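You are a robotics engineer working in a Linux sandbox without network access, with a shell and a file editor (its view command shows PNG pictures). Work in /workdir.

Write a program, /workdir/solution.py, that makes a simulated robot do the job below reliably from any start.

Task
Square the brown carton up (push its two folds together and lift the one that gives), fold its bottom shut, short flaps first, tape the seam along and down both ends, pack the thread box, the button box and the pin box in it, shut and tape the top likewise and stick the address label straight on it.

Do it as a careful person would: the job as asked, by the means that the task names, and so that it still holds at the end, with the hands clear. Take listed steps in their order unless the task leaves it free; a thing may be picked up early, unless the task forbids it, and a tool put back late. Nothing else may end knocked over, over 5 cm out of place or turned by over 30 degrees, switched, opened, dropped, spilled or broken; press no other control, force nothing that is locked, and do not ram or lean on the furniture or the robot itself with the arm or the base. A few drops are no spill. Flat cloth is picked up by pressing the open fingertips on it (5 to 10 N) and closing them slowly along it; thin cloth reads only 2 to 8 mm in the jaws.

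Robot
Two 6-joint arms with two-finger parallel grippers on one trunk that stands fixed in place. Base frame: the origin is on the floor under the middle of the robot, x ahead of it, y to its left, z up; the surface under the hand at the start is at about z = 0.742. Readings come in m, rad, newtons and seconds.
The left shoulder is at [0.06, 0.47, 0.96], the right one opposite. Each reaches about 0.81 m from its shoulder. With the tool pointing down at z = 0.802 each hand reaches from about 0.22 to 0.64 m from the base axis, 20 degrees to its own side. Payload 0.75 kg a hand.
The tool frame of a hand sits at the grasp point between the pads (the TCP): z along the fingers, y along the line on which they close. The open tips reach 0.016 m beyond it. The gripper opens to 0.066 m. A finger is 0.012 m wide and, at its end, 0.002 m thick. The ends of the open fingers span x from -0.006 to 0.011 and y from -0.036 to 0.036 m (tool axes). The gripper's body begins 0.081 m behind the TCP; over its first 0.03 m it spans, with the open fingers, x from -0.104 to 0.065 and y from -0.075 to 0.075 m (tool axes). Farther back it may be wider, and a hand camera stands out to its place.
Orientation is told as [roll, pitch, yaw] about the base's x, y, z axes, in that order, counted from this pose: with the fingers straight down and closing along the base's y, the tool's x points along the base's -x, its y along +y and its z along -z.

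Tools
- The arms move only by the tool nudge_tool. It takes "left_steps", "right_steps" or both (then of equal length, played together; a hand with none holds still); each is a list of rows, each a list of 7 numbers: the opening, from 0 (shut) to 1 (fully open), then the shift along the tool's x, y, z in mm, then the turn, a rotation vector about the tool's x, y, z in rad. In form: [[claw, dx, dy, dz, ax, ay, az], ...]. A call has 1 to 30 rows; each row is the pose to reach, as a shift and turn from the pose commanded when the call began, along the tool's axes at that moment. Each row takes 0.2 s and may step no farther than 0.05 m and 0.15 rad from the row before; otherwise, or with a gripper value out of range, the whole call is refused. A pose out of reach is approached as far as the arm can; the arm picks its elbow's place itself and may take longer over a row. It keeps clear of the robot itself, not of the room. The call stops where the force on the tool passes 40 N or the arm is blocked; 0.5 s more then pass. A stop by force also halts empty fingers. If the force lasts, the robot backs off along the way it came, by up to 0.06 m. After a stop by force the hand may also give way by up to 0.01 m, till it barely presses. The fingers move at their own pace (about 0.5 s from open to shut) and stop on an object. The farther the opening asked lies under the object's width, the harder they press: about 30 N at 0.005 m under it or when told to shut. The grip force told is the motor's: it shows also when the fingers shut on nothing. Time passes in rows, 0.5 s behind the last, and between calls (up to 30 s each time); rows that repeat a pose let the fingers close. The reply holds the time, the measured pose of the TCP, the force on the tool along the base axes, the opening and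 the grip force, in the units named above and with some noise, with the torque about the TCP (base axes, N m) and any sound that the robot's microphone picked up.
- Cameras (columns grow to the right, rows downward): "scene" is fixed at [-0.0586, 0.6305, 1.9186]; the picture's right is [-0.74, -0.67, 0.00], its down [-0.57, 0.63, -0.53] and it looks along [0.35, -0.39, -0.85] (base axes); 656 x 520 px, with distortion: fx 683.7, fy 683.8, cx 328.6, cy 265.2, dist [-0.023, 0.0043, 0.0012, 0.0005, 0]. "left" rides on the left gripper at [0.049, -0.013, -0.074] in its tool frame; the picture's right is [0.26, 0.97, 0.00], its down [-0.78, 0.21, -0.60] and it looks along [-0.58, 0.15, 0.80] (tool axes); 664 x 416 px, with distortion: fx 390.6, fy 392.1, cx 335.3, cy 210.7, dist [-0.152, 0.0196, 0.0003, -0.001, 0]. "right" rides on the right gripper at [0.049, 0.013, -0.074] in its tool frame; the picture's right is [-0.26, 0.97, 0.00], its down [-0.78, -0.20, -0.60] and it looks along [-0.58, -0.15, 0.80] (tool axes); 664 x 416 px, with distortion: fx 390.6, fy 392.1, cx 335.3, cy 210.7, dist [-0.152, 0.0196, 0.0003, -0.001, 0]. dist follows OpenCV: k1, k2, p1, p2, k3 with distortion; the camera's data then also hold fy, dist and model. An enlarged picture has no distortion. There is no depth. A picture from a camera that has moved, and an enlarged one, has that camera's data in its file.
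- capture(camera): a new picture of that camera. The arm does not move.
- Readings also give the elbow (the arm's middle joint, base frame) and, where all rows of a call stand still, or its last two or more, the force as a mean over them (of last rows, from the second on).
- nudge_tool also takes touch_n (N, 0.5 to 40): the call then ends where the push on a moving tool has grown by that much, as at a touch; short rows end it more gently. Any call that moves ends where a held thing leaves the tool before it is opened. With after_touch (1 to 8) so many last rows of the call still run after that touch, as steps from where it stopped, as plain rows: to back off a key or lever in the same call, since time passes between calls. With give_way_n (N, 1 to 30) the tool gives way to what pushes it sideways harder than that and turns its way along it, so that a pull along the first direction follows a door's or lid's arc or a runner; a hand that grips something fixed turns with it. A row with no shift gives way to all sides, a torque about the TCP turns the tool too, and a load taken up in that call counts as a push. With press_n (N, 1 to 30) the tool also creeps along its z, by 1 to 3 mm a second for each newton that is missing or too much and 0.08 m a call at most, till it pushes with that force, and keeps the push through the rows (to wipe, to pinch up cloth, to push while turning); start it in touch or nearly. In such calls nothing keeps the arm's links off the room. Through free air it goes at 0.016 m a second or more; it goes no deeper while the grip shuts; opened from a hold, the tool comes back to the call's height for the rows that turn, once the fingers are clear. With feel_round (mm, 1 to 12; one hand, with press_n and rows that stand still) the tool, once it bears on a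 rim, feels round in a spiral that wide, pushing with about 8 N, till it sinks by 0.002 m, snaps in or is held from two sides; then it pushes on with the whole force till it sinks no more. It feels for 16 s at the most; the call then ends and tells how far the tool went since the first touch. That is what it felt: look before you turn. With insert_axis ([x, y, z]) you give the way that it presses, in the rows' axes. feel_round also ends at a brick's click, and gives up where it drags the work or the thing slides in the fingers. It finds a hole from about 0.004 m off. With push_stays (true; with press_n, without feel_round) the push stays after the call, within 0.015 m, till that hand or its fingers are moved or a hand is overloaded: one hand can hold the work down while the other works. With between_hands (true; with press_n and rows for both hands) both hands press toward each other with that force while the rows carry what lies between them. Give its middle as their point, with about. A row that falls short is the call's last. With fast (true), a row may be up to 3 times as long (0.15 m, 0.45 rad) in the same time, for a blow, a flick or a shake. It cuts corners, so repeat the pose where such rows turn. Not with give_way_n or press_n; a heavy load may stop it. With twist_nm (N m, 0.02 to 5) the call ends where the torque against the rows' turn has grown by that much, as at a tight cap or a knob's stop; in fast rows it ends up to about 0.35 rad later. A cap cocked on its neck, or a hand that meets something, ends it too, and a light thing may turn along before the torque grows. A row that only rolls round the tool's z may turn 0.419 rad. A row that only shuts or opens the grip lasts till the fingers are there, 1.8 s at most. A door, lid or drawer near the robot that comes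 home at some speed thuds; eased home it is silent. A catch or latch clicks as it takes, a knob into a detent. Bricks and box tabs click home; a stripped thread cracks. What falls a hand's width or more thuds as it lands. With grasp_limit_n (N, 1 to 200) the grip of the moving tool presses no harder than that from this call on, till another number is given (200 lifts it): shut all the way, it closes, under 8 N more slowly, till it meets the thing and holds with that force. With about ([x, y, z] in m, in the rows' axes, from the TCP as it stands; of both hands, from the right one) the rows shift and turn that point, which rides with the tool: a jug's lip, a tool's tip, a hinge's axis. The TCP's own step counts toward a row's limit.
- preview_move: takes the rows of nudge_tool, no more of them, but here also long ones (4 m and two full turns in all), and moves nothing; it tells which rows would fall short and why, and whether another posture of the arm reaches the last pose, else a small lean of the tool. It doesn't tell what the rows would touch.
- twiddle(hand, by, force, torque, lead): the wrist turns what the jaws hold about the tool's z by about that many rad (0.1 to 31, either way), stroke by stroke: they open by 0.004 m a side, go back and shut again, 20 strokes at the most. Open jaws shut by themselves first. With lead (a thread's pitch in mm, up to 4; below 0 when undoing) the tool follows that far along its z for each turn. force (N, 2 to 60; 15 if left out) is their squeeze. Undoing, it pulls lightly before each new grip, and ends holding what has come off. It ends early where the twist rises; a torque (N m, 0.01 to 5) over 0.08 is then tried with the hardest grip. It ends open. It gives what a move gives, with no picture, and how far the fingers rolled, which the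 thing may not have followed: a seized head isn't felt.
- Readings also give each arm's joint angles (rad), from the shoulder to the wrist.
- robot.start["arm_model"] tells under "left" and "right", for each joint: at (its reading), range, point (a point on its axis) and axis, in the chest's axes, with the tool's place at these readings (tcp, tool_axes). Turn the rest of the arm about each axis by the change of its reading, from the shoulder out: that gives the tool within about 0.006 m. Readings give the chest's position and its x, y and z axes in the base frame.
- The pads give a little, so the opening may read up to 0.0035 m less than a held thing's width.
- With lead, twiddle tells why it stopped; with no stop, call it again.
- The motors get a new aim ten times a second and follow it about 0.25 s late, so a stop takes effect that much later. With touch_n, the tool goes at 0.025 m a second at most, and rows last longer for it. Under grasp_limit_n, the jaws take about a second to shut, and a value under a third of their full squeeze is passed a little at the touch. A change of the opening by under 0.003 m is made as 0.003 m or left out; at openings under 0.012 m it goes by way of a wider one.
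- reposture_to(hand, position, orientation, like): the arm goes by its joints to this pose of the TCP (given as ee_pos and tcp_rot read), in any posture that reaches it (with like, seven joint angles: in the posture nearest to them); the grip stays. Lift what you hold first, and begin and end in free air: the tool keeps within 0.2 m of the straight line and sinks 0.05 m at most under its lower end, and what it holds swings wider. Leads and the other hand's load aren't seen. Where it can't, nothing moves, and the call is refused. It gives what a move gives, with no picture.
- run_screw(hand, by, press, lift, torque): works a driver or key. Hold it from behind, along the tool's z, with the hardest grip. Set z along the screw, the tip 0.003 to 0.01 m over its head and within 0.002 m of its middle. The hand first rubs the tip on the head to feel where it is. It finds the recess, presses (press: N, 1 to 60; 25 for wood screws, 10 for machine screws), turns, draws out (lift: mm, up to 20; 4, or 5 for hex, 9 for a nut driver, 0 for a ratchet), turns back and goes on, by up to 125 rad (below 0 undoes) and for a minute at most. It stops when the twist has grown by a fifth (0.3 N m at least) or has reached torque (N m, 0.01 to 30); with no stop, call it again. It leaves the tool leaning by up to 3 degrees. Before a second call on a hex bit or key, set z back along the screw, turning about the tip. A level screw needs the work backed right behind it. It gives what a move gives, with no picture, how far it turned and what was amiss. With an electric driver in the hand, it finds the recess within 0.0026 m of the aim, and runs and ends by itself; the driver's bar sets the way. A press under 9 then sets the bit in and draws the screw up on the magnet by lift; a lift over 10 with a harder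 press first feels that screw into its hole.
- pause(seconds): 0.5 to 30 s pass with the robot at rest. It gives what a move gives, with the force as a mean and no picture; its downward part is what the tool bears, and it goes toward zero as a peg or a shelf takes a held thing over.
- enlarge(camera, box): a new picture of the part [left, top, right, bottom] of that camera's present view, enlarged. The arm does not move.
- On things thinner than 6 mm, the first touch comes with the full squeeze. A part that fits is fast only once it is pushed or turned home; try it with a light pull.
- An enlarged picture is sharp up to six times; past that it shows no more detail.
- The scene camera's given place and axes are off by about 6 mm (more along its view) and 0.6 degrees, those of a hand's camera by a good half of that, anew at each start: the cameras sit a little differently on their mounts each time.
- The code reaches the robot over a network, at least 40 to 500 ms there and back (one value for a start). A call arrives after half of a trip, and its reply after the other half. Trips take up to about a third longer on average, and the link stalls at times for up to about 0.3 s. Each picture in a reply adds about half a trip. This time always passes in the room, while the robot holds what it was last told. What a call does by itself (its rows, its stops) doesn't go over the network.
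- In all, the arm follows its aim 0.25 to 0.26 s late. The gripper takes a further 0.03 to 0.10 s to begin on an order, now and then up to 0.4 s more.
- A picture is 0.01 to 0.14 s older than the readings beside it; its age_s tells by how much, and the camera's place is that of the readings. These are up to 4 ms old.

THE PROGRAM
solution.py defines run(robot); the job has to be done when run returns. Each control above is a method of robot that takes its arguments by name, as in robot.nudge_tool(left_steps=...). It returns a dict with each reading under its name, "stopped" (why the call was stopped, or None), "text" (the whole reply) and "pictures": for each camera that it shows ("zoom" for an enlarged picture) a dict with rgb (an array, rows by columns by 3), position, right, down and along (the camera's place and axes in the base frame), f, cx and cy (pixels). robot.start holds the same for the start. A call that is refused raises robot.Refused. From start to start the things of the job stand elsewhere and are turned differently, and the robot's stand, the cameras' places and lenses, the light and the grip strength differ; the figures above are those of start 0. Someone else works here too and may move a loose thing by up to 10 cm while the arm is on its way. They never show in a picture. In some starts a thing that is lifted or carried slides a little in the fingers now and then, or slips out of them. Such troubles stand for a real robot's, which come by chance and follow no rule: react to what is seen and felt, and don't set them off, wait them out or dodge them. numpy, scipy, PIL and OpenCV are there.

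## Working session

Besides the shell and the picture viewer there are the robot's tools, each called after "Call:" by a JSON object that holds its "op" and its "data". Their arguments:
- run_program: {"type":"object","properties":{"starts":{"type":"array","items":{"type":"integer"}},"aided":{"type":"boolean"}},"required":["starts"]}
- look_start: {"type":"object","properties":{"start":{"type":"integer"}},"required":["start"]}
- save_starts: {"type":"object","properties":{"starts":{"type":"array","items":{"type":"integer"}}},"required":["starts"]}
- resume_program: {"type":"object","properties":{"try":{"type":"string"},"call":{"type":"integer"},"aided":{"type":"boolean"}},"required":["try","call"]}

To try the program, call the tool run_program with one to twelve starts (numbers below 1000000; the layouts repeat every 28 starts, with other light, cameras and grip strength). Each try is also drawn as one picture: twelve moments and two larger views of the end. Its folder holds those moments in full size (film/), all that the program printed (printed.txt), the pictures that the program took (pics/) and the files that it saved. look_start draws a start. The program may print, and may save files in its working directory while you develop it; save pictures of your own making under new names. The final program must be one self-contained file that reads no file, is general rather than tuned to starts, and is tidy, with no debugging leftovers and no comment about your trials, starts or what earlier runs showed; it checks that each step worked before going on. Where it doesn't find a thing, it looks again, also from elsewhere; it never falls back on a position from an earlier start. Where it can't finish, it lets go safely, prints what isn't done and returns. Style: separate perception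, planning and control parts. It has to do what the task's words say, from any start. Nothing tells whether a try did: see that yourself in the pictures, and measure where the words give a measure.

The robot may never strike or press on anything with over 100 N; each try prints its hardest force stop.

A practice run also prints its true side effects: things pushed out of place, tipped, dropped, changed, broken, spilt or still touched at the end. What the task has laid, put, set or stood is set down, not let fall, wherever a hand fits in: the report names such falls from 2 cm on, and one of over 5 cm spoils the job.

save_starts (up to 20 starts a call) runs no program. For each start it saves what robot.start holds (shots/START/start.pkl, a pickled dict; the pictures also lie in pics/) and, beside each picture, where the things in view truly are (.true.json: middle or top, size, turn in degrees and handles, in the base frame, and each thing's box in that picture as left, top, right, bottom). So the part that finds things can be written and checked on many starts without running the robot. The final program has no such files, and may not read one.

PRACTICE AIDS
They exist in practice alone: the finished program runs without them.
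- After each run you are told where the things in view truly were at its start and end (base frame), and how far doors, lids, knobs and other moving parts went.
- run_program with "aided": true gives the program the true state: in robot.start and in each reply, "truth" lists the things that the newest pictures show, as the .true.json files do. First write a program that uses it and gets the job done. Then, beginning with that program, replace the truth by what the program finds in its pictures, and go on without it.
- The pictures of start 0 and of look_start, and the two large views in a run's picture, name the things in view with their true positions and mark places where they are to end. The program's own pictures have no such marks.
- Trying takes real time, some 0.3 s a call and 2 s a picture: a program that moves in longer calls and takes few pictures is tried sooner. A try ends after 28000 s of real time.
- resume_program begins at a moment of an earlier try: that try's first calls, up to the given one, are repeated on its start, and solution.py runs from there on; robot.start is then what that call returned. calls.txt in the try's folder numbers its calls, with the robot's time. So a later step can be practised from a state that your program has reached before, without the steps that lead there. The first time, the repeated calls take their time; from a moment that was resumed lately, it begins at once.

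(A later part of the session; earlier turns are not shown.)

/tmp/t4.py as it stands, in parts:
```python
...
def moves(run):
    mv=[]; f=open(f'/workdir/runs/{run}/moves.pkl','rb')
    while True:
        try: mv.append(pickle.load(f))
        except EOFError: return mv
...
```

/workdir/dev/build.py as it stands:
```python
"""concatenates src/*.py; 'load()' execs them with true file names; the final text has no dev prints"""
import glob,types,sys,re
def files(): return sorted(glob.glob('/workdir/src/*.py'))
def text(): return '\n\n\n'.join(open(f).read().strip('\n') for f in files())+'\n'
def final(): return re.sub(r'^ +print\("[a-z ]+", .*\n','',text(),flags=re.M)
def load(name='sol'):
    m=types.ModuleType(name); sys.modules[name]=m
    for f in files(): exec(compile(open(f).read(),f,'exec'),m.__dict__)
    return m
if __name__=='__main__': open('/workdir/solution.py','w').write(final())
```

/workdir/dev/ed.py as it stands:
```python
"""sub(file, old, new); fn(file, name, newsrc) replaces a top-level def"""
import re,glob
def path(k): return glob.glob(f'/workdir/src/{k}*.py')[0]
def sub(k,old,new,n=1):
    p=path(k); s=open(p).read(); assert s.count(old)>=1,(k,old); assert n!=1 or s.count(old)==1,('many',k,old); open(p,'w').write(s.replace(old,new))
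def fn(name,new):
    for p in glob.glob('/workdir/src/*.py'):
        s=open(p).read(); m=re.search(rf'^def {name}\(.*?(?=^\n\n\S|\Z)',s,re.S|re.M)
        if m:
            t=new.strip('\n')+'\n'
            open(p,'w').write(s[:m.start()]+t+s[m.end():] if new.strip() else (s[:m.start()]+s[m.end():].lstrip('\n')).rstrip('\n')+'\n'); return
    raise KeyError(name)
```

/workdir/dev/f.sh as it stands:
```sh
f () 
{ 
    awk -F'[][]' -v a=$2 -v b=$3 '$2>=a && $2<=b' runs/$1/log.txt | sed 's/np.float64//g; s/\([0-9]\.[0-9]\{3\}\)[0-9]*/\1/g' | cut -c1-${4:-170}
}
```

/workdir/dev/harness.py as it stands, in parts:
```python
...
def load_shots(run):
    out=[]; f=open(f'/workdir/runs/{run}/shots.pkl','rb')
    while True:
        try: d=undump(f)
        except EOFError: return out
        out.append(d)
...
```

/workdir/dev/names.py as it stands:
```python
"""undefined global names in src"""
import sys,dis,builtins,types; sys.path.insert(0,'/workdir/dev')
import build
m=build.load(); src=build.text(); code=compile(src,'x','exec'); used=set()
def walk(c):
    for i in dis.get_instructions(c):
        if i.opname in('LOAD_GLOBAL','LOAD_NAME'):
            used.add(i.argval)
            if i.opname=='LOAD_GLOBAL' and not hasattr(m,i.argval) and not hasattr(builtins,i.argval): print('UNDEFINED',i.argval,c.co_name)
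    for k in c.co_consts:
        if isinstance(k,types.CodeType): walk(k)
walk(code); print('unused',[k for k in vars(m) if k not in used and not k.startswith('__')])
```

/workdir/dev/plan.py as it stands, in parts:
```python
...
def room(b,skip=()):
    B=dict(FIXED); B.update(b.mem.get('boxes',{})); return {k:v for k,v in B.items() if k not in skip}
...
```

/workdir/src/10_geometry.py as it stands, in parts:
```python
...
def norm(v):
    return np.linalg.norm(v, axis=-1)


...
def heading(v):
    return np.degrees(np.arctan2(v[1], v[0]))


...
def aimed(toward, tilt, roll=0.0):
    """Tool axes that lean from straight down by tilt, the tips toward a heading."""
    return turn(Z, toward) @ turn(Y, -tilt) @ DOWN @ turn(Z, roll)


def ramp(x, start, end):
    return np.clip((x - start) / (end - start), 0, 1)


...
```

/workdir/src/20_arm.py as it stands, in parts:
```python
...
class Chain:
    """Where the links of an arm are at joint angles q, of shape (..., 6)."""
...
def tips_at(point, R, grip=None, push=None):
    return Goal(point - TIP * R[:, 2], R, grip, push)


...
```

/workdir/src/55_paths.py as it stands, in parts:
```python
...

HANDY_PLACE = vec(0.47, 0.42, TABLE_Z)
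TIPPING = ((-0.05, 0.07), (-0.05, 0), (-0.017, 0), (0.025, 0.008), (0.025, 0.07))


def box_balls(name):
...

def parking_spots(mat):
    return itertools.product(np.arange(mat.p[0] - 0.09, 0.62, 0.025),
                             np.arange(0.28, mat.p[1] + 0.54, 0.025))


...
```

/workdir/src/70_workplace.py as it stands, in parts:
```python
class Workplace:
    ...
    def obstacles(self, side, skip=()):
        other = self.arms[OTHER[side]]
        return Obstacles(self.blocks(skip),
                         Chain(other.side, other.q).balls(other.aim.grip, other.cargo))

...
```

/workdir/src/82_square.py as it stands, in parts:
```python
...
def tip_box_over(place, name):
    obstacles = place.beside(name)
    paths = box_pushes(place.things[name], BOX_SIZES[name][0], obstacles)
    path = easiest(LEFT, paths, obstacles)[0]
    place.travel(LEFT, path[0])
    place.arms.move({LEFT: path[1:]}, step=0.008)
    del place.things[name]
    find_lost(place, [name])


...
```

```bash
cd /workdir && . dev/f.sh; for s in 16 3 5 22; do echo == $s; awk '/CKPT 1/{p=1} p' runs/115_start$s/log.txt | sed 's/\([0-9]\.[0-9]\{3\}\)[0-9]*/\1/g' | cut -c1-150 | head -48; done
```

```text
== 16
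[70] CKPT 1 t=170 real=122 cpu=7
[84] recognise thread box [0.304 0.378 0.757] 70 [0.73]
[84] stand thread box 0.073
[87] recognise thread box [0.303 0.378 0.757] 70 [0.76]
[108] recognise thread box [0.29  0.343 0.792] 58 [0.36, 0.43, 0.56]
[108] found thread box [0.29  0.343 0.792] True
[109]    true thread box ([0.293, 0.346, 0.792], 140.0, 90)
[112] heard thud
[126] recognise thread box [0.517 0.239 0.757] 98 [0.24, 0.27, 0.0]
[129] recognise thread box [0.54  0.231 0.766] 121 [0.0, 0.18, 0.12]
[132] recognise thread box [0.518 0.221 0.757] 90 [0.27, 0.27, 0.09]
[147] recognise thread box [ 0.486 -0.042  0.757] 1 [0.66, 0.0, 0.0]
[147] box cost thread box 1.69
[151] recognise thread box [ 0.472 -0.047  0.757] 174 [0.24, 0.5, 0.27, 0.2]
[154] recognise thread box [ 0.482 -0.044  0.757] -2 [0.35, 0.3, 0.33, 0.0]
[157] recognise thread box [ 0.48  -0.043  0.757] -1 [0.23, 0.0, 0.0, 0.09]
[172] recognise thread box [ 0.486 -0.042  0.757] 1 [0.66]
[184] box cost thread box 1.69
[187] recognise thread box [ 0.486 -0.048  0.757] -7 [0.21, 0.05, 0.2, 0.0]
[190] recognise thread box [ 0.48  -0.042  0.757] 0 [0.15, 0.0, 0.0, 0.0]
[193] recognise thread box [ 0.482 -0.045  0.757] -3 [0.2, 0.0, 0.0, 0.0]
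[208] recognise thread box [ 0.486 -0.042  0.757] 1 [0.31, 0.35, 0.0, 0.0]
[211] recognise thread box [ 0.491 -0.051  0.757] 1 [0.36, 0.0, 0.0, 0.05]
[214] recognise thread box [ 0.518 -0.024  0.757] 91 [0.34, 0.43, 0.0, 0.11]
[217] recognise thread box [ 0.492 -0.042  0.757] 1 [0.23, 0.0, 0.0, 0.06]
[231] recognise thread box [ 0.486 -0.042  0.757] 1 [0.31, 0.31, 0.0, 0.0]
[234] recognise thread box [ 0.491 -0.051  0.757] 1 [0.36, 0.0, 0.0, 0.06]
[234] TROUBLE ends the thread box is not to be found ['ends:26', 'take_box:52', 'come_above_box:44', 'reach_for_box:4', 'last_look:117', 'has_moved:10
[234] CKPT trouble t=478 real=388 cpu=42
== 3
[66] CKPT 1 t=130 real=98 cpu=8
[80] recognise thread box [0.333 0.299 0.757] 172 [0.68]
[80] stand thread box 0.102
[85] recognise thread box [0.332 0.302 0.757] 171 [0.81]
[112] recognise thread box [0.371 0.253 0.757] 11 [0.51, 0.39, 0.53]
[115] recognise thread box [0.365 0.295 0.792] -9 [0.19, 0.23, 0.37]
[118] recognise thread box [0.366 0.296 0.792] -9 [0.24, 0.28, 0.56]
[118] found thread box [0.366 0.296 0.792] True
[119]    true thread box ([0.368, 0.296, 0.792], 57.0, 90)
[135] recognise thread box [0.437 0.283 0.757] -10 [0.66, 0.63, 0.4]
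[135] box cost thread box 0.0
[138] recognise thread box [0.437 0.284 0.757] -9 [0.84]
[146] taken thread box 0.050
[152] recognise thread box [0.444 0.308 0.759] 20 [0.99]
[153]    true thread box ([0.448, 0.309, 0.757], -160.0, 0)
[167] recognise button box [0.581 0.302 0.756] 77 [0.9]
[167] stand button box 0.034
[171] recognise button box [0.58  0.302 0.756] 77 [0.92]
[199] recognise button box [0.583 0.332 0.781] 77 [0.47, 0.63, 0.89]
[199] found button box [0.583 0.332 0.781] True
[200]    true button box ([0.586, 0.332, 0.781], 160.0, 90)
[216] recognise button box [0.595 0.391 0.756] 79 [0.93, 0.72, 0.0]
[216] box cost button box 0.0
[219] recognise button box [0.595 0.391 0.756] 79 [0.95]
[227] taken button box 0.046
[233] recognise button box [0.591 0.382 0.757] 19 [0.99]
[234]    true button box ([0.594, 0.383, 0.756], -161.0, 0)
[248] recognise pin box [0.355 0.404 0.753] 62 [0.86]
[248] stand pin box 0.0
[251] recognise pin box [0.355 0.404 0.753] 61 [0.98]
[278] recognise pin box [0.348 0.392 0.776] 63 [0.34, 0.57, 0.94]
[278] found pin box [0.348 0.392 0.776] True
[279]    true pin box ([0.35, 0.392, 0.776], 166.0, 90)
[295] recognise pin box [0.373 0.437 0.753] 62 [0.88, 0.51, 0.0]
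[295] box cost pin box 0.0
[298] recognise pin box [0.373 0.437 0.753] 62 [0.94]
[304] taken pin box 0.042
[310] recognise pin box [0.367 0.432 0.754] 1 [0.9]
[311]    true pin box ([0.369, 0.433, 0.753], -178.0, 180)
[311] CKPT ends t=515 real=428 cpu=36
== 5
[66] CKPT 1 t=164 real=117 cpu=7
[80] recognise thread box [0.359 0.422 0.757] 57 [0.67]
[80] stand thread box 0.02
[84] recognise thread box [0.359 0.422 0.757] 57 [0.75]
[109] recognise thread box [0.379 0.45  0.792] 58 [0.52, 0.34, 0.59]
[109] found thread box [0.379 0.45  0.792] True
[110]    true thread box ([0.383, 0.448, 0.792], -180.0, 90)
[126] recognise thread box [0.418 0.51  0.757] 57 [0.74, 0.51, 0.14]
[126] box cost thread box 0.0
[129] recognise thread box [0.417 0.51  0.757] 59 [0.76]
[137] taken thread box 0.051
[143] recognise thread box [0.421 0.504 0.757] -3 [0.78]
[144]    true thread box ([0.426, 0.502, 0.757], 177.0, 0)
[158] recognise button box [0.517 0.375 0.756] 3 [0.98]
[158] stand button box 20.0
[172] recognise pin box [0.359 0.303 0.753] 125 [0.96]
[172] stand pin box 0.011
[175] recognise pin box [0.36  0.302 0.753] 127 [1.0]
[201] recognise pin box [0.373 0.288 0.776] 129 [0.5, 0.56, 0.94]
[201] found pin box [0.373 0.288 0.776] True
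[202]    true pin box ([0.379, 0.287, 0.776], 36.0, 90)
[218] recognise pin box [0.343 0.33  0.753] 126 [0.96, 0.11, 0.27]
[218] box cost pin box 0.0
[221] recognise pin box [0.343 0.329 0.753] 127 [1.0]
[227] taken pin box 0.042
[235] recognise pin box [0.341 0.327 0.754] -172 [1.0]
[236]    true pin box ([0.346, 0.326, 0.753], 8.0, 180)
[236] CKPT ends t=494 real=390 cpu=25
== 22
[69] CKPT 1 t=165 real=124 cpu=10
[83] recognise thread box [0.333 0.347 0.757] 164 [0.55]
[83] stand thread box 7.027
[97] recognise button box [0.615 0.255 0.756] 16 [0.92]
[97] stand button box 20.0
[111] recognise pin box [0.464 0.351 0.753] 86 [0.78]
[111] stand pin box 0.0
[114] recognise pin box [0.554 0.357 0.753] 85 [0.0, 0.96]
[114] CKPT ends t=236 real=186 cpu=13
```

```bash
cd /workdir && sed -n 105,116p runs/115_start16/calls.txt; cat > /tmp/a.py <<'E'
import sys; sys.path.insert(0,'/workdir/dev')
from harness import *
import pickle
f=open('runs/115_start16/moves.pkl','rb'); M=[]
while True:
    try: M.append(pickle.load(f))
    except EOFError: break
for m in M:
    if 106<=m['n']<=115 and m['side']=='left':
        print(m['n'],Chain(LEFT,m['before']).p.round(3),'->',Chain(LEFT,m['read']).p.round(3),m['read'].round(2))
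S=load_shots('115_start16')
for d in S:
    if 107<=d['n']<=118:
        b=d['things'].get('thread box'); t=d['truth'].get('thread box')
        print(d['n'],d['shot'].camera,None if b is None else (b.p.round(3),b.R[:,2].round(2)),t and (t['centre'],t['yaw'],t.get('tilt')))
E
python3 /tmp/a.py; ls runs/115_start16/film
```

```text
105 237.1 s nudge_tool
106 237.3 s capture
107 239.6 s nudge_tool
108 239.8 s capture
109 241.9 s capture
110 245.5 s nudge_tool
111 248.6 s nudge_tool
112 254.9 s nudge_tool
113 259.6 s nudge_tool
114 263.1 s nudge_tool
115 263.3 s capture
116 263.6 s enlarge
110 [0.481 0.429 1.019] -> [0.406 0.395 0.951] [-0.22 -0.18  2.21  0.02  0.7  -1.2 ]
111 [0.406 0.395 0.951] -> [0.322 0.388 0.918] [-0.35 -0.16  2.25  0.08  1.04  0.18]
112 [0.322 0.388 0.918] -> [0.282 0.323 0.919] [-0.63 -0.19  2.27  0.07  1.05 -0.1 ]
113 [0.282 0.323 0.919] -> [0.266 0.597 1.   ] [ 0.49 -0.49  2.25  0.08  1.2   0.  ]
108 right None ([0.293, 0.346, 0.792], 140.0, 90)
109 scene (array([0.29 , 0.343, 0.792]), array([-0.53, -0.85,  0.  ])) ([0.293, 0.346, 0.792], 140.0, 90)
115 scene None ([0.228, 0.545, 0.017], 20.0, 0)
116 scene None ([0.228, 0.545, 0.017], 20.0, 0)
117 scene None ([0.228, 0.545, 0.017], 20.0, 0)
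118 scene None ([0.228, 0.545, 0.017], 20.0, 0)
00_0s.png
01_30s.png
02_58s.png
03_89s.png
04_121s.png
05_156s.png
06_182s.png
07_226s.png
08_263s.png
09_341s.png
10_415s.png
11_479s.png
```

View /workdir/runs/115_start16/film.png

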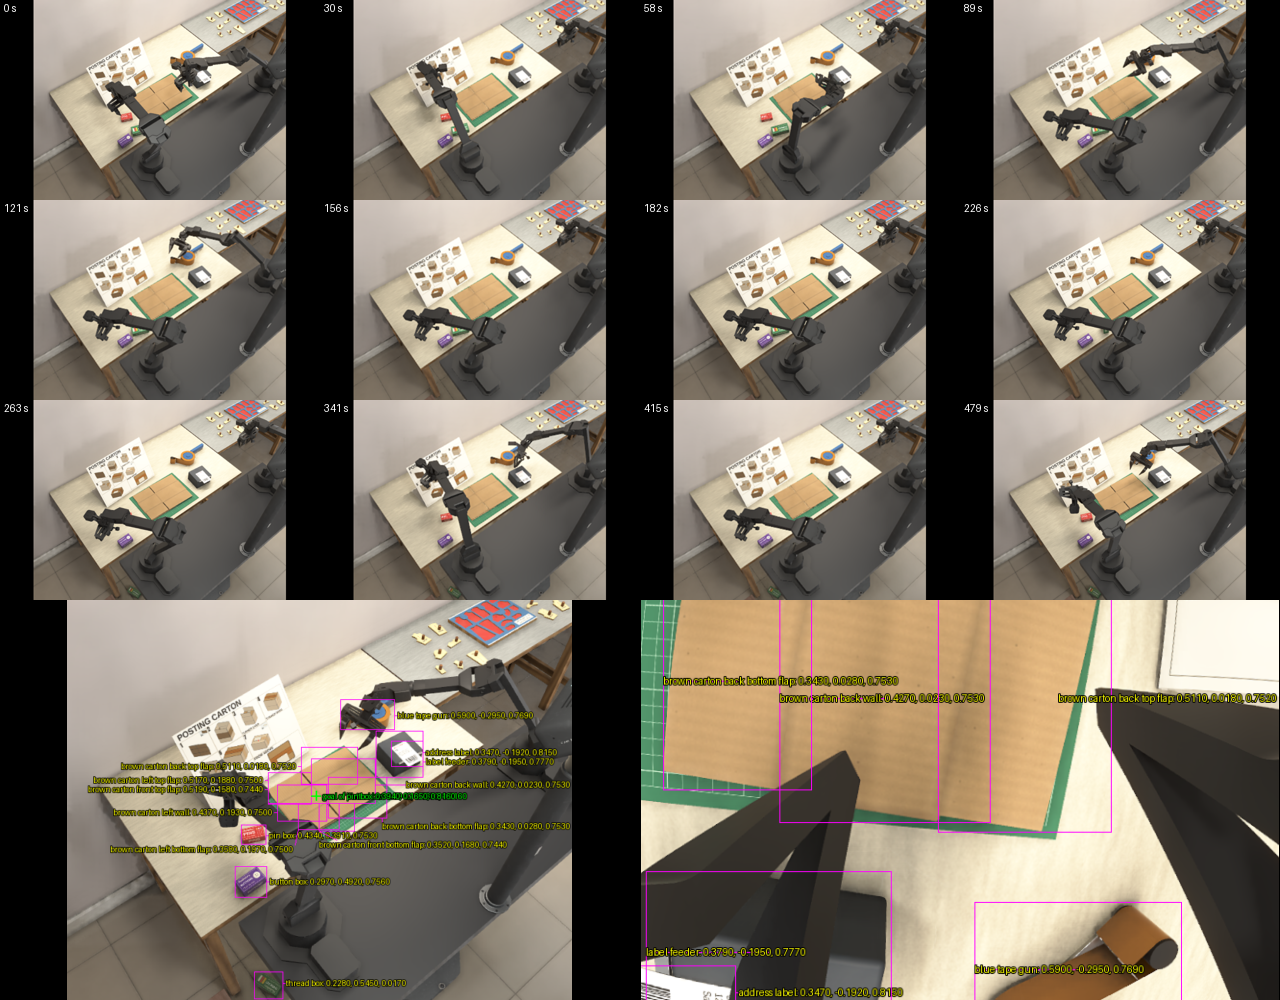

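```bash
cd /workdir && python3 - <<'E'
import sys; sys.path.insert(0,'dev')
from ed import *
fn('parking_spots','')
fn('box_pushes','''
def parking_area(mat):
    """The corners of the part of the table that is well within its edges and within reach."""
    return vec(mat.p[0] - 0.09, 0.28), vec(0.62, mat.p[1] + 0.54)


def parking_spots(mat):
    return itertools.product(*(np.arange(*span, 0.025) for span in zip(*parking_area(mat))))


def box_pushes(box, length, obstacles, mat):
    """Paths on which the shut fingers tip a box off its end, toward where there is room."""
    def cost(ahead):
        landing = box.p + length * (np.outer((0.5, 1), ahead) - Z / 2) + 0.03 * Z
        outside = norm(landing[0, :2] - np.clip(landing[0, :2], *parking_area(mat)))
        crowding = ramp(obstacles.gap(landing, 0.03), 0.02, -0.03)
        return 30 * outside + crowding + 0.5 * abs(ahead @ box.R[:, 1])

    ahead, top = min(*box.R.T[1:], *-box.R.T[1:], key=cost), box.p + (length / 2 - 0.012) * Z
    for tilt, swing in itertools.product((0, 15, 30, 45), (0, 45, -45)):
        R = aimed(heading(box.p - SHOULDER[LEFT]) + swing, tilt)
        yield [tips_at(top + along * ahead + up * Z, R, 0.0, ZERO) for along, up in TIPPING]
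''')
sub('55','''HANDY_PLACE = vec(0.47, 0.42, TABLE_Z)
TIPPING = ((-0.05, 0.07), (-0.05, 0), (-0.017, 0), (0.025, 0.008), (0.025, 0.07))

''','''TIPPING = ((-0.055, 0.07), (-0.055, 0), (-0.022, 0), (0.03, 0.008), (0.03, 0.07))

''')
sub('82','BOX_SIZES[name][0], obstacles)','BOX_SIZES[name][0], obstacles, place.things["mat"])')
E
python3 dev/names.py; sed -n '/^# ---- the boxes/,/^def plan_box_drag/p' src/55*
```

```text
unused ['run']
# ---- the boxes ----

TIPPING = ((-0.055, 0.07), (-0.055, 0), (-0.022, 0), (0.03, 0.008), (0.03, 0.07))


def box_balls(name):
    length, width, height = BOX_SIZES[name]
    return np.array([(x, 0, 0, np.hypot(width, height) / 2)
                     for x in np.linspace(-1, 1, 3) * (length - width) / 2])


def box_grasps(box, size, along, tilts):
    """Paths down to a box from either end, to take it so far along from its middle."""
    for tilt, sign in itertools.product(tilts, (1, -1)):
        ahead = sign * box.R[:, 0]
        point = box.p + along * ahead + (size[2] / 2 - 0.016) * Z
        square = aimed(heading(ahead), tilt)
        R = within_reach(LEFT, point + 0.06 * Z, square, reach=0.595)
        if norm(rotvec(R @ square.T)) < np.radians(12):
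            goal = tips_at(point, R, 1.0, ZERO)
            yield [goal.by(0.06 * Z), goal]


def box_drags(top, shift):
    """Paths on which the left hand's shut tips press on the top of a box and slide it."""
    for swing, roll in itertools.product((0, 60, -60, 120, -120), (0, -90)):
        R = aimed(heading(top - SHOULDER[LEFT]) + swing, 20, roll)
        goal = tips_at(top, within_reach(LEFT, top, R, reach=0.59), 0.0, ZERO)
        yield [goal.by(0.05 * Z), goal.by(0.01 * Z), goal.by(push=-6 * Z),
               goal.by(shift, push=-6 * Z), goal.by(shift), goal.by(shift + 0.05 * Z)]


def parking_area(mat):
    """The corners of the part of the table that is well within its edges and within reach."""
    return vec(mat.p[0] - 0.09, 0.28), vec(0.62, mat.p[1] + 0.54)


def parking_spots(mat):
    return itertools.product(*(np.arange(*span, 0.025) for span in zip(*parking_area(mat))))


def box_pushes(box, length, obstacles, mat):
    """Paths on which the shut fingers tip a box off its end, toward where there is room."""
    def cost(ahead):
        landing = box.p + length * (np.outer((0.5, 1), ahead) - Z / 2) + 0.03 * Z
        outside = norm(landing[0, :2] - np.clip(landing[0, :2], *parking_area(mat)))
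        crowding = ramp(obstacles.gap(landing, 0.03), 0.02, -0.03)
        return 30 * outside + crowding + 0.5 * abs(ahead @ box.R[:, 1])

    ahead, top = min(*box.R.T[1:], *-box.R.T[1:], key=cost), box.p + (length / 2 - 0.012) * Z
    for tilt, swing in itertools.product((0, 15, 30, 45), (0, 45, -45)):
        R = aimed(heading(box.p - SHOULDER[LEFT]) + swing, tilt)
        yield [tips_at(top + along * ahead + up * Z, R, 0.0, ZERO) for along, up in TIPPING]


def plan_box_drag(box, height, grasp_cost, obstacles, mat):
```

Call:
{"op": "run_program", "data": {"starts": [16,9,6], "aided": true}}

```text
start 16: the program ran to its end; ended at 514 s after 261 calls; force stops 0; side effects: none; picture: runs/116_start16/film.png
truly, at the start (base frame, m): brown carton middle [0.432, 0.172, 0.744], turned -93.0 degrees; thread box middle [0.305, 0.376, 0.757], turned 69.0 degrees; brown carton inside top [0.39, 0.174, 0.815], turned -93.0 degrees; button box middle [0.297, 0.492, 0.756], turned -89.0 degrees; pin box middle [0.434, 0.391, 0.753], turned -114.0 degrees; address label middle [0.347, -0.192, 0.815], turned -96.0 degrees; brown carton back bottom flap middle [0.342, 0.036, 0.753], turned to 0.0 degrees (shut 90.0, open 0.0); brown carton back wall middle [0.425, 0.033, 0.753], turned to 178.0 degrees (shut 90.0, open 0.0); brown carton front bottom flap middle [0.348, 0.176, 0.744], turned to 0.0 degrees (shut 90.0, open 0.0); brown carton left bottom flap middle [0.353, 0.206, 0.75], turned to 0.0 degrees (shut 90.0, open 0.0); brown carton left wall middle [0.433, 0.202, 0.75], turned to 2.0 degrees (shut 90.0, open 0.0); brown carton back top flap middle [0.509, 0.029, 0.753], turned to 0.0 degrees (shut 90.0, open 0.0); label feeder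 middle [0.379, -0.195, 0.777], turned -96.0 degrees; brown carton front top flap middle [0.515, 0.168, 0.744], turned to 0.0 degrees (shut 90.0, open 0.0); brown carton left top flap middle [0.513, 0.199, 0.75], turned to 0.0 degrees (shut 90.0, open 0.0)
truly, at the end (base frame, m): thread box middle [0.356, 0.361, 0.757], turned 70.0 degrees; brown carton inside top [0.39, 0.174, 0.815], turned -93.0 degrees; button box middle [0.327, 0.577, 0.756], turned -27.0 degrees; pin box middle [0.476, 0.453, 0.753], turned -174.0 degrees; address label middle [0.347, -0.192, 0.815], turned -96.0 degrees; label feeder middle [0.379, -0.195, 0.777], turned -96.0 degrees; brown carton left wall middle [0.433, 0.202, 0.75], turned to 2.0 degrees (shut 90.0, open 0.0); brown carton left top flap middle [0.513, 0.199, 0.75], turned to 0.0 degrees (shut 90.0, open 0.0); blue tape gun middle [0.59, -0.295, 0.769], turned 92.0 degrees; brown carton left bottom flap middle [0.353, 0.206, 0.75], turned to 0.0 degrees (shut 90.0, open 0.0); carton leaflet middle [0.694, 0.244, 0.873], turned -86.0 degrees; brown carton front top flap middle [0.515, 0.168, 0.744], turned to 0.0 degrees (shut 90.0, open 0.0); brown carton front bottom flap middle [0.348, 0.176, 0.744], turned to 0.0 degrees (shut 90.0, open 0.0); brown carton right wall middle [0.424, 0.002, 0.746], turned to 2.0 degrees (shut 90.0, open 0.0); brown carton right top flap middle [0.504, -0.001, 0.746], turned to -0.0 degrees (shut 90.0, open 0.0); brown carton back wall middle [0.425, 0.033, 0.753], turned to 178.0 degrees (shut 90.0, open 0.0)
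truly, parts that move: brown carton back bottom flap turns from 90 (shut) to 0 (open) degrees: 0 at the start, 0 to 0 on the way, 0 at the end; brown carton back wall turns from 90 (shut) to 0 (open) degrees: 178 at the start, 178 to 178 on the way, 178 at the end; brown carton front bottom flap turns from 90 (shut) to 0 (open) degrees: 0 at the start, 0 to 0 on the way, 0 at the end; brown carton left bottom flap turns from 90 (shut) to 0 (open) degrees: 0 at the start, 0 to 0 on the way, 0 at the end; brown carton left wall turns from 90 (shut) to 0 (open) degrees: 2 at the start, 2 to 2 on the way, 2 at the end; brown carton back top flap turns from 90 (shut) to 0 (open) degrees: 0 at the start, 0 to 0 on the way, 0 at the end; brown carton front top flap turns from 90 (shut) to 0 (open) degrees: 0 at the start, 0 to 0 on the way, 0 at the end; brown carton left top flap turns from 90 (shut) to 0 (open) degrees: 0 at the start, 0 to 0 on the way, 0 at the end

start 9: the program ran to its end; ended at 520 s after 294 calls; force stops 0; side effects: none; picture: runs/116_start9/film.png
truly, at the start (base frame, m): brown carton middle [0.413, 0.12, 0.744], turned -90.0 degrees; thread box middle [0.346, 0.338, 0.757], turned -160.0 degrees; brown carton inside top [0.371, 0.12, 0.815], turned -90.0 degrees; button box middle [0.539, 0.32, 0.756], turned 105.0 degrees; pin box middle [0.447, 0.436, 0.753], turned -121.0 degrees; address label middle [0.343, -0.24, 0.815], turned -90.0 degrees; brown carton back bottom flap middle [0.329, -0.02, 0.753], turned to 0.0 degrees (shut 90.0, open 0.0); brown carton right bottom flap middle [0.333, -0.05, 0.746], turned to -0.0 degrees (shut 90.0, open 0.0); brown carton front bottom flap middle [0.329, 0.12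, 0.744], turned to 0.0 degrees (shut 90.0, open 0.0); brown carton back wall middle [0.413, -0.02, 0.753], turned to 178.0 degrees (shut 90.0, open 0.0); brown carton left bottom flap middle [0.333, 0.15, 0.75], turned to 0.0 degrees (shut 90.0, open 0.0); brown carton right wall middle [0.413, -0.05, 0.746], turned to 2.0 degrees (shut 90.0, open 0.0); brown carton left wall middle [0.413, 0.15, 0.75], turned to 2.0 degrees (shut 90.0, open 0.0); brown carton back top flap middle [0.497, -0.02, 0.753], turned to 0.0 degrees (shut 90.0, open 0.0); brown carton right top flap middle [0.493, -0.05, 0.746], turned to -0.0 degrees (shut 90.0, open 0.0); brown carton front top flap middle [0.497, 0.12, 0.744], turned to 0.0 degrees (shut 90.0, open 0.0)
truly, at the end (base frame, m): 
truly, parts that move: brown carton back bottom flap turns from 90 (shut) to 0 (open) degrees: 0 at the start, 0 to 0 on the way, 0 at the end; brown carton right bottom flap turns from 90 (shut) to 0 (open) degrees: -0 at the start, -0 to -0 on the way, -0 at the end; brown carton front bottom flap turns from 90 (shut) to 0 (open) degrees: 0 at the start, 0 to 0 on the way, 0 at the end; brown carton back wall turns from 90 (shut) to 0 (open) degrees: 178 at the start, 178 to 178 on the way, 178 at the end; brown carton left bottom flap turns from 90 (shut) to 0 (open) degrees: 0 at the start, 0 to 0 on the way, 0 at the end; brown carton right wall turns from 90 (shut) to 0 (open) degrees: 2 at the start, 2 to 2 on the way, 2 at the end; brown carton left wall turns from 90 (shut) to 0 (open) degrees: 2 at the start, 2 to 2 on the way, 2 at the end; brown carton back top flap turns from 90 (shut) to 0 (open) degrees: 0 at the start, 0 to 0 on the way, 0 at the end

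start 6: the program ran to its end; ended at 428 s after 237 calls; force stops 0; side effects: none; picture: runs/116_start6/film.png
truly, at the start (base frame, m): brown carton middle [0.413, 0.17, 0.744], turned -90.0 degrees; thread box middle [0.368, 0.398, 0.757], turned 104.0 degrees; brown carton inside top [0.371, 0.17, 0.815], turned -90.0 degrees; button box middle [0.541, 0.32, 0.757], turned -49.0 degrees; pin box middle [0.307, 0.529, 0.753], turned -128.0 degrees; address label middle [0.343, -0.19, 0.815], turned -90.0 degrees; brown carton back bottom flap middle [0.329, 0.03, 0.753], turned to 0.0 degrees (shut 90.0, open 0.0); brown carton right bottom flap middle [0.333, 0.0, 0.746], turned to -0.0 degrees (shut 90.0, open 0.0); brown carton back wall middle [0.413, 0.03, 0.753], turned to 178.0 degrees (shut 90.0, open 0.0); brown carton right wall middle [0.413, 0.0, 0.746], turned to 2.0 degrees (shut 90.0, open 0.0); brown carton front bottom flap middle [0.329, 0.17, 0.744], turned to 0.0 degrees (shut 90.0, open 0.0); label feeder middle [0.376, -0.19, 0.777], turned -90.0 degrees; brown carton left bottom flap middle [0.333, 0.2, 0.75], turned to 0.0 degrees (shut 90.0, open 0.0); brown carton back top flap middle [0.497, 0.03, 0.753], turned to 0.0 degrees (shut 90.0, open 0.0); brown carton right top flap middle [0.493, 0.0, 0.746], turned to -0.0 degrees (shut 90.0, open 0.0); brown carton left wall middle [0.413, 0.2, 0.75], turned to 2.0 degrees (shut 90.0, open 0.0)
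truly, at the end (base frame, m): thread box middle [0.403, 0.454, 0.757], turned -15.0 degrees; brown carton inside top [0.371, 0.17, 0.815], turned -90.0 degrees; button box middle [0.541, 0.32, 0.757], turned -49.0 degrees; pin box middle [0.354, 0.577, 0.753], turned 172.0 degrees; address label middle [0.343, -0.19, 0.815], turned -90.0 degrees; label feeder middle [0.376, -0.19, 0.777], turned -90.0 degrees; blue tape gun middle [0.552, -0.256, 0.769], turned 93.0 degrees; brown carton right top flap middle [0.493, 0.0, 0.746], turned to -0.0 degrees (shut 90.0, open 0.0); brown carton right wall middle [0.413, 0.0, 0.746], turned to 2.0 degrees (shut 90.0, open 0.0); brown carton back top flap middle [0.497, 0.03, 0.753], turned to 0.0 degrees (shut 90.0, open 0.0); brown carton back wall middle [0.413, 0.03, 0.753], turned to 178.0 degrees (shut 90.0, open 0.0); brown carton back bottom flap middle [0.329, 0.03, 0.753], turned to 0.0 degrees (shut 90.0, open 0.0); brown carton left bottom flap middle [0.333, 0.2, 0.75], turned to 0.0 degrees (shut 90.0, open 0.0); brown carton left wall middle [0.413, 0.2, 0.75], turned to 2.0 degrees (shut 90.0, open 0.0); brown carton left top flap middle [0.493, 0.2, 0.75], turned to 0.0 degrees (shut 90.0, open 0.0); brown carton front bottom flap middle [0.329, 0.17, 0.744], turned to 0.0 degrees (shut 90.0, open 0.0)
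truly, parts that move: brown carton back bottom flap turns from 90 (shut) to 0 (open) degrees: 0 at the start, 0 to 0 on the way, 0 at the end; brown carton right bottom flap turns from 90 (shut) to 0 (open) degrees: -0 at the start, -0 to -0 on the way, -0 at the end; brown carton back wall turns from 90 (shut) to 0 (open) degrees: 178 at the start, 178 to 178 on the way, 178 at the end; brown carton right wall turns from 90 (shut) to 0 (open) degrees: 2 at the start, 2 to 2 on the way, 2 at the end; brown carton front bottom flap turns from 90 (shut) to 0 (open) degrees: 0 at the start, 0 to 0 on the way, 0 at the end; brown carton left bottom flap turns from 90 (shut) to 0 (open) degrees: 0 at the start, 0 to 0 on the way, 0 at the end; brown carton back top flap turns from 90 (shut) to 0 (open) degrees: 0 at the start, 0 to 0 on the way, 0 at the end; brown carton right top flap turns from 90 (shut) to 0 (open) degrees: -0 at the start, -0 to -0 on the way, -0 at the end
```

```bash
cd /workdir && for s in 16 9 6; do echo == $s; awk '/CKPT 1/{p=1} p' runs/116_start$s/log.txt | sed 's/\([0-9]\.[0-9]\{3\}\)[0-9]*/\1/g' | grep -v "box cost\|recognise.*\[[0-9.]*\]$" | cut -c1-170 | head -36; done
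```

```text
== 16
[70] CKPT 1 t=170 real=117 cpu=8
[84] stand thread box 0.059
[87] recognise thread box [0.354 0.363 0.757] 70 [0.36, 0.82]
[102] stand button box 0.02
[134] recognise button box [0.293 0.52  0.781] 90 [0.28, 0.46, 0.87]
[134] found button box [0.293 0.52  0.781] True
[135]    true button box ([0.296, 0.517, 0.781], -142.0, 90)
[151] recognise button box [0.337 0.52  0.781] 91 [0.23, 0.48, 0.75]
[167] recognise button box [0.333 0.583 0.756] 94 [0.95, 0.62, 0.0]
[177] taken button box 0.046
[183] recognise button box [0.322 0.577 0.756] 153 [0.53, 0.66, 0.52, 0.47]
[184]    true button box ([0.327, 0.577, 0.756], -27.0, 0)
[198] stand pin box 0.02
[228] recognise pin box [0.437 0.402 0.776] 67 [0.32, 0.52, 0.82]
[228] found pin box [0.437 0.402 0.776] True
[229]    true pin box ([0.44, 0.4, 0.776], -38.0, 90)
[246] recognise pin box [0.458 0.45  0.753] 68 [0.99, 0.62, 0.0]
[254] taken pin box 0.043
[261]    true pin box ([0.476, 0.453, 0.753], -174.0, 0)
[261] CKPT ends t=514 real=393 cpu=29
== 9
[66] CKPT 1 t=137 real=95 cpu=7
[80] stand thread box 0.02
[109] recognise thread box [0.377 0.355 0.792] 20 [0.46, 0.42, 0.75]
[109] found thread box [0.377 0.355 0.792] True
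[110]    true thread box ([0.382, 0.35, 0.792], -64.0, 90)
[126] recognise thread box [0.309 0.328 0.757] 21 [0.93, 0.57, 0.36]
[135] taken thread box 0.050
[142]    true thread box ([0.327, 0.324, 0.757], -10.0, 180)
[156] stand button box 0.02
[183] recognise button box [0.526 0.354 0.781] 103 [0.39, 0.39, 0.91]
[183] found button box [0.526 0.354 0.781] True
[184]    true button box ([0.531, 0.347, 0.781], -4.0, 90)
[200] recognise button box [0.542 0.297 0.756] 105 [0.92, 0.63, 0.39]
[211] taken button box 0.047
[218]    true button box ([0.546, 0.29, 0.756], -75.0, 180)
[232] stand pin box 0.02
[259] recognise pin box [0.451 0.458 0.776] 60 [0.51, 0.39, 0.94]
[259] found pin box [0.451 0.458 0.776] True
[260]    true pin box ([0.447, 0.436, 0.753], -121.0, 0)
[276] recognise pin box [0.425 0.414 0.753] 60 [0.89, 0.51, 0.48]
[287] taken pin box 0.043
[294]    true pin box ([0.447, 0.436, 0.753], -121.0, 0)
[294] CKPT ends t=519 real=409 cpu=33
== 6
[71] CKPT 1 t=170 real=113 cpu=7
[85] stand thread box 0.0
[113] recognise thread box [0.372 0.366 0.792] 104 [0.43, 0.24, 0.62]
[113] found thread box [0.372 0.366 0.792] True
[114]    true thread box ([0.374, 0.365, 0.792], -147.0, 90)
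[130] recognise thread box [0.354 0.435 0.757] 104 [0.72, 0.53, 0.18]
[140] taken thread box 0.050
[147]    true thread box ([0.403, 0.454, 0.757], -15.0, 180)
[162] stand button box 8.199
[176] stand pin box 0.029
[203] recognise pin box [0.314 0.54  0.776] 50 [0.57, 0.56, 0.93]
[203] found pin box [0.314 0.54  0.776] True
[204]    true pin box ([0.317, 0.539, 0.776], 138.0, 90)
[220] recognise pin box [0.347 0.581 0.753] 52 [0.97, 0.51, 0.0]
[230] taken pin box 0.042
[237]    true pin box ([0.354, 0.577, 0.753], 172.0, 0)
[237] CKPT ends t=428 real=316 cpu=20
```

```bash
cd /workdir && python3 dev/names.py; cp -r src bak/src_l; python3 dev/build.py; awk 'length>100' solution.py | wc -l; grep -n "^ *print(" solution.py; python3 -m py_compile solution.py && cp solution.py bak/solution_117.py; diff bak/solution_113.py solution.py | grep -c '^[<>]'; OMP_NUM_THREADS=1 python3 dev/dry.py 16 | cut -c1-200; cmp solution.py bak/solution_117.py
```

```text
unused ['run']
0
3351:            print(f"Trying again, as {trouble}.")
3502:        print(f"A hand still holds something, as {trouble}.")
3522:            print(f"Stopped, as {trouble}. Not done: {left}.")
3524:    print("The carton is packed, taped and labelled.")
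59
16 335 calls 38s {}
```

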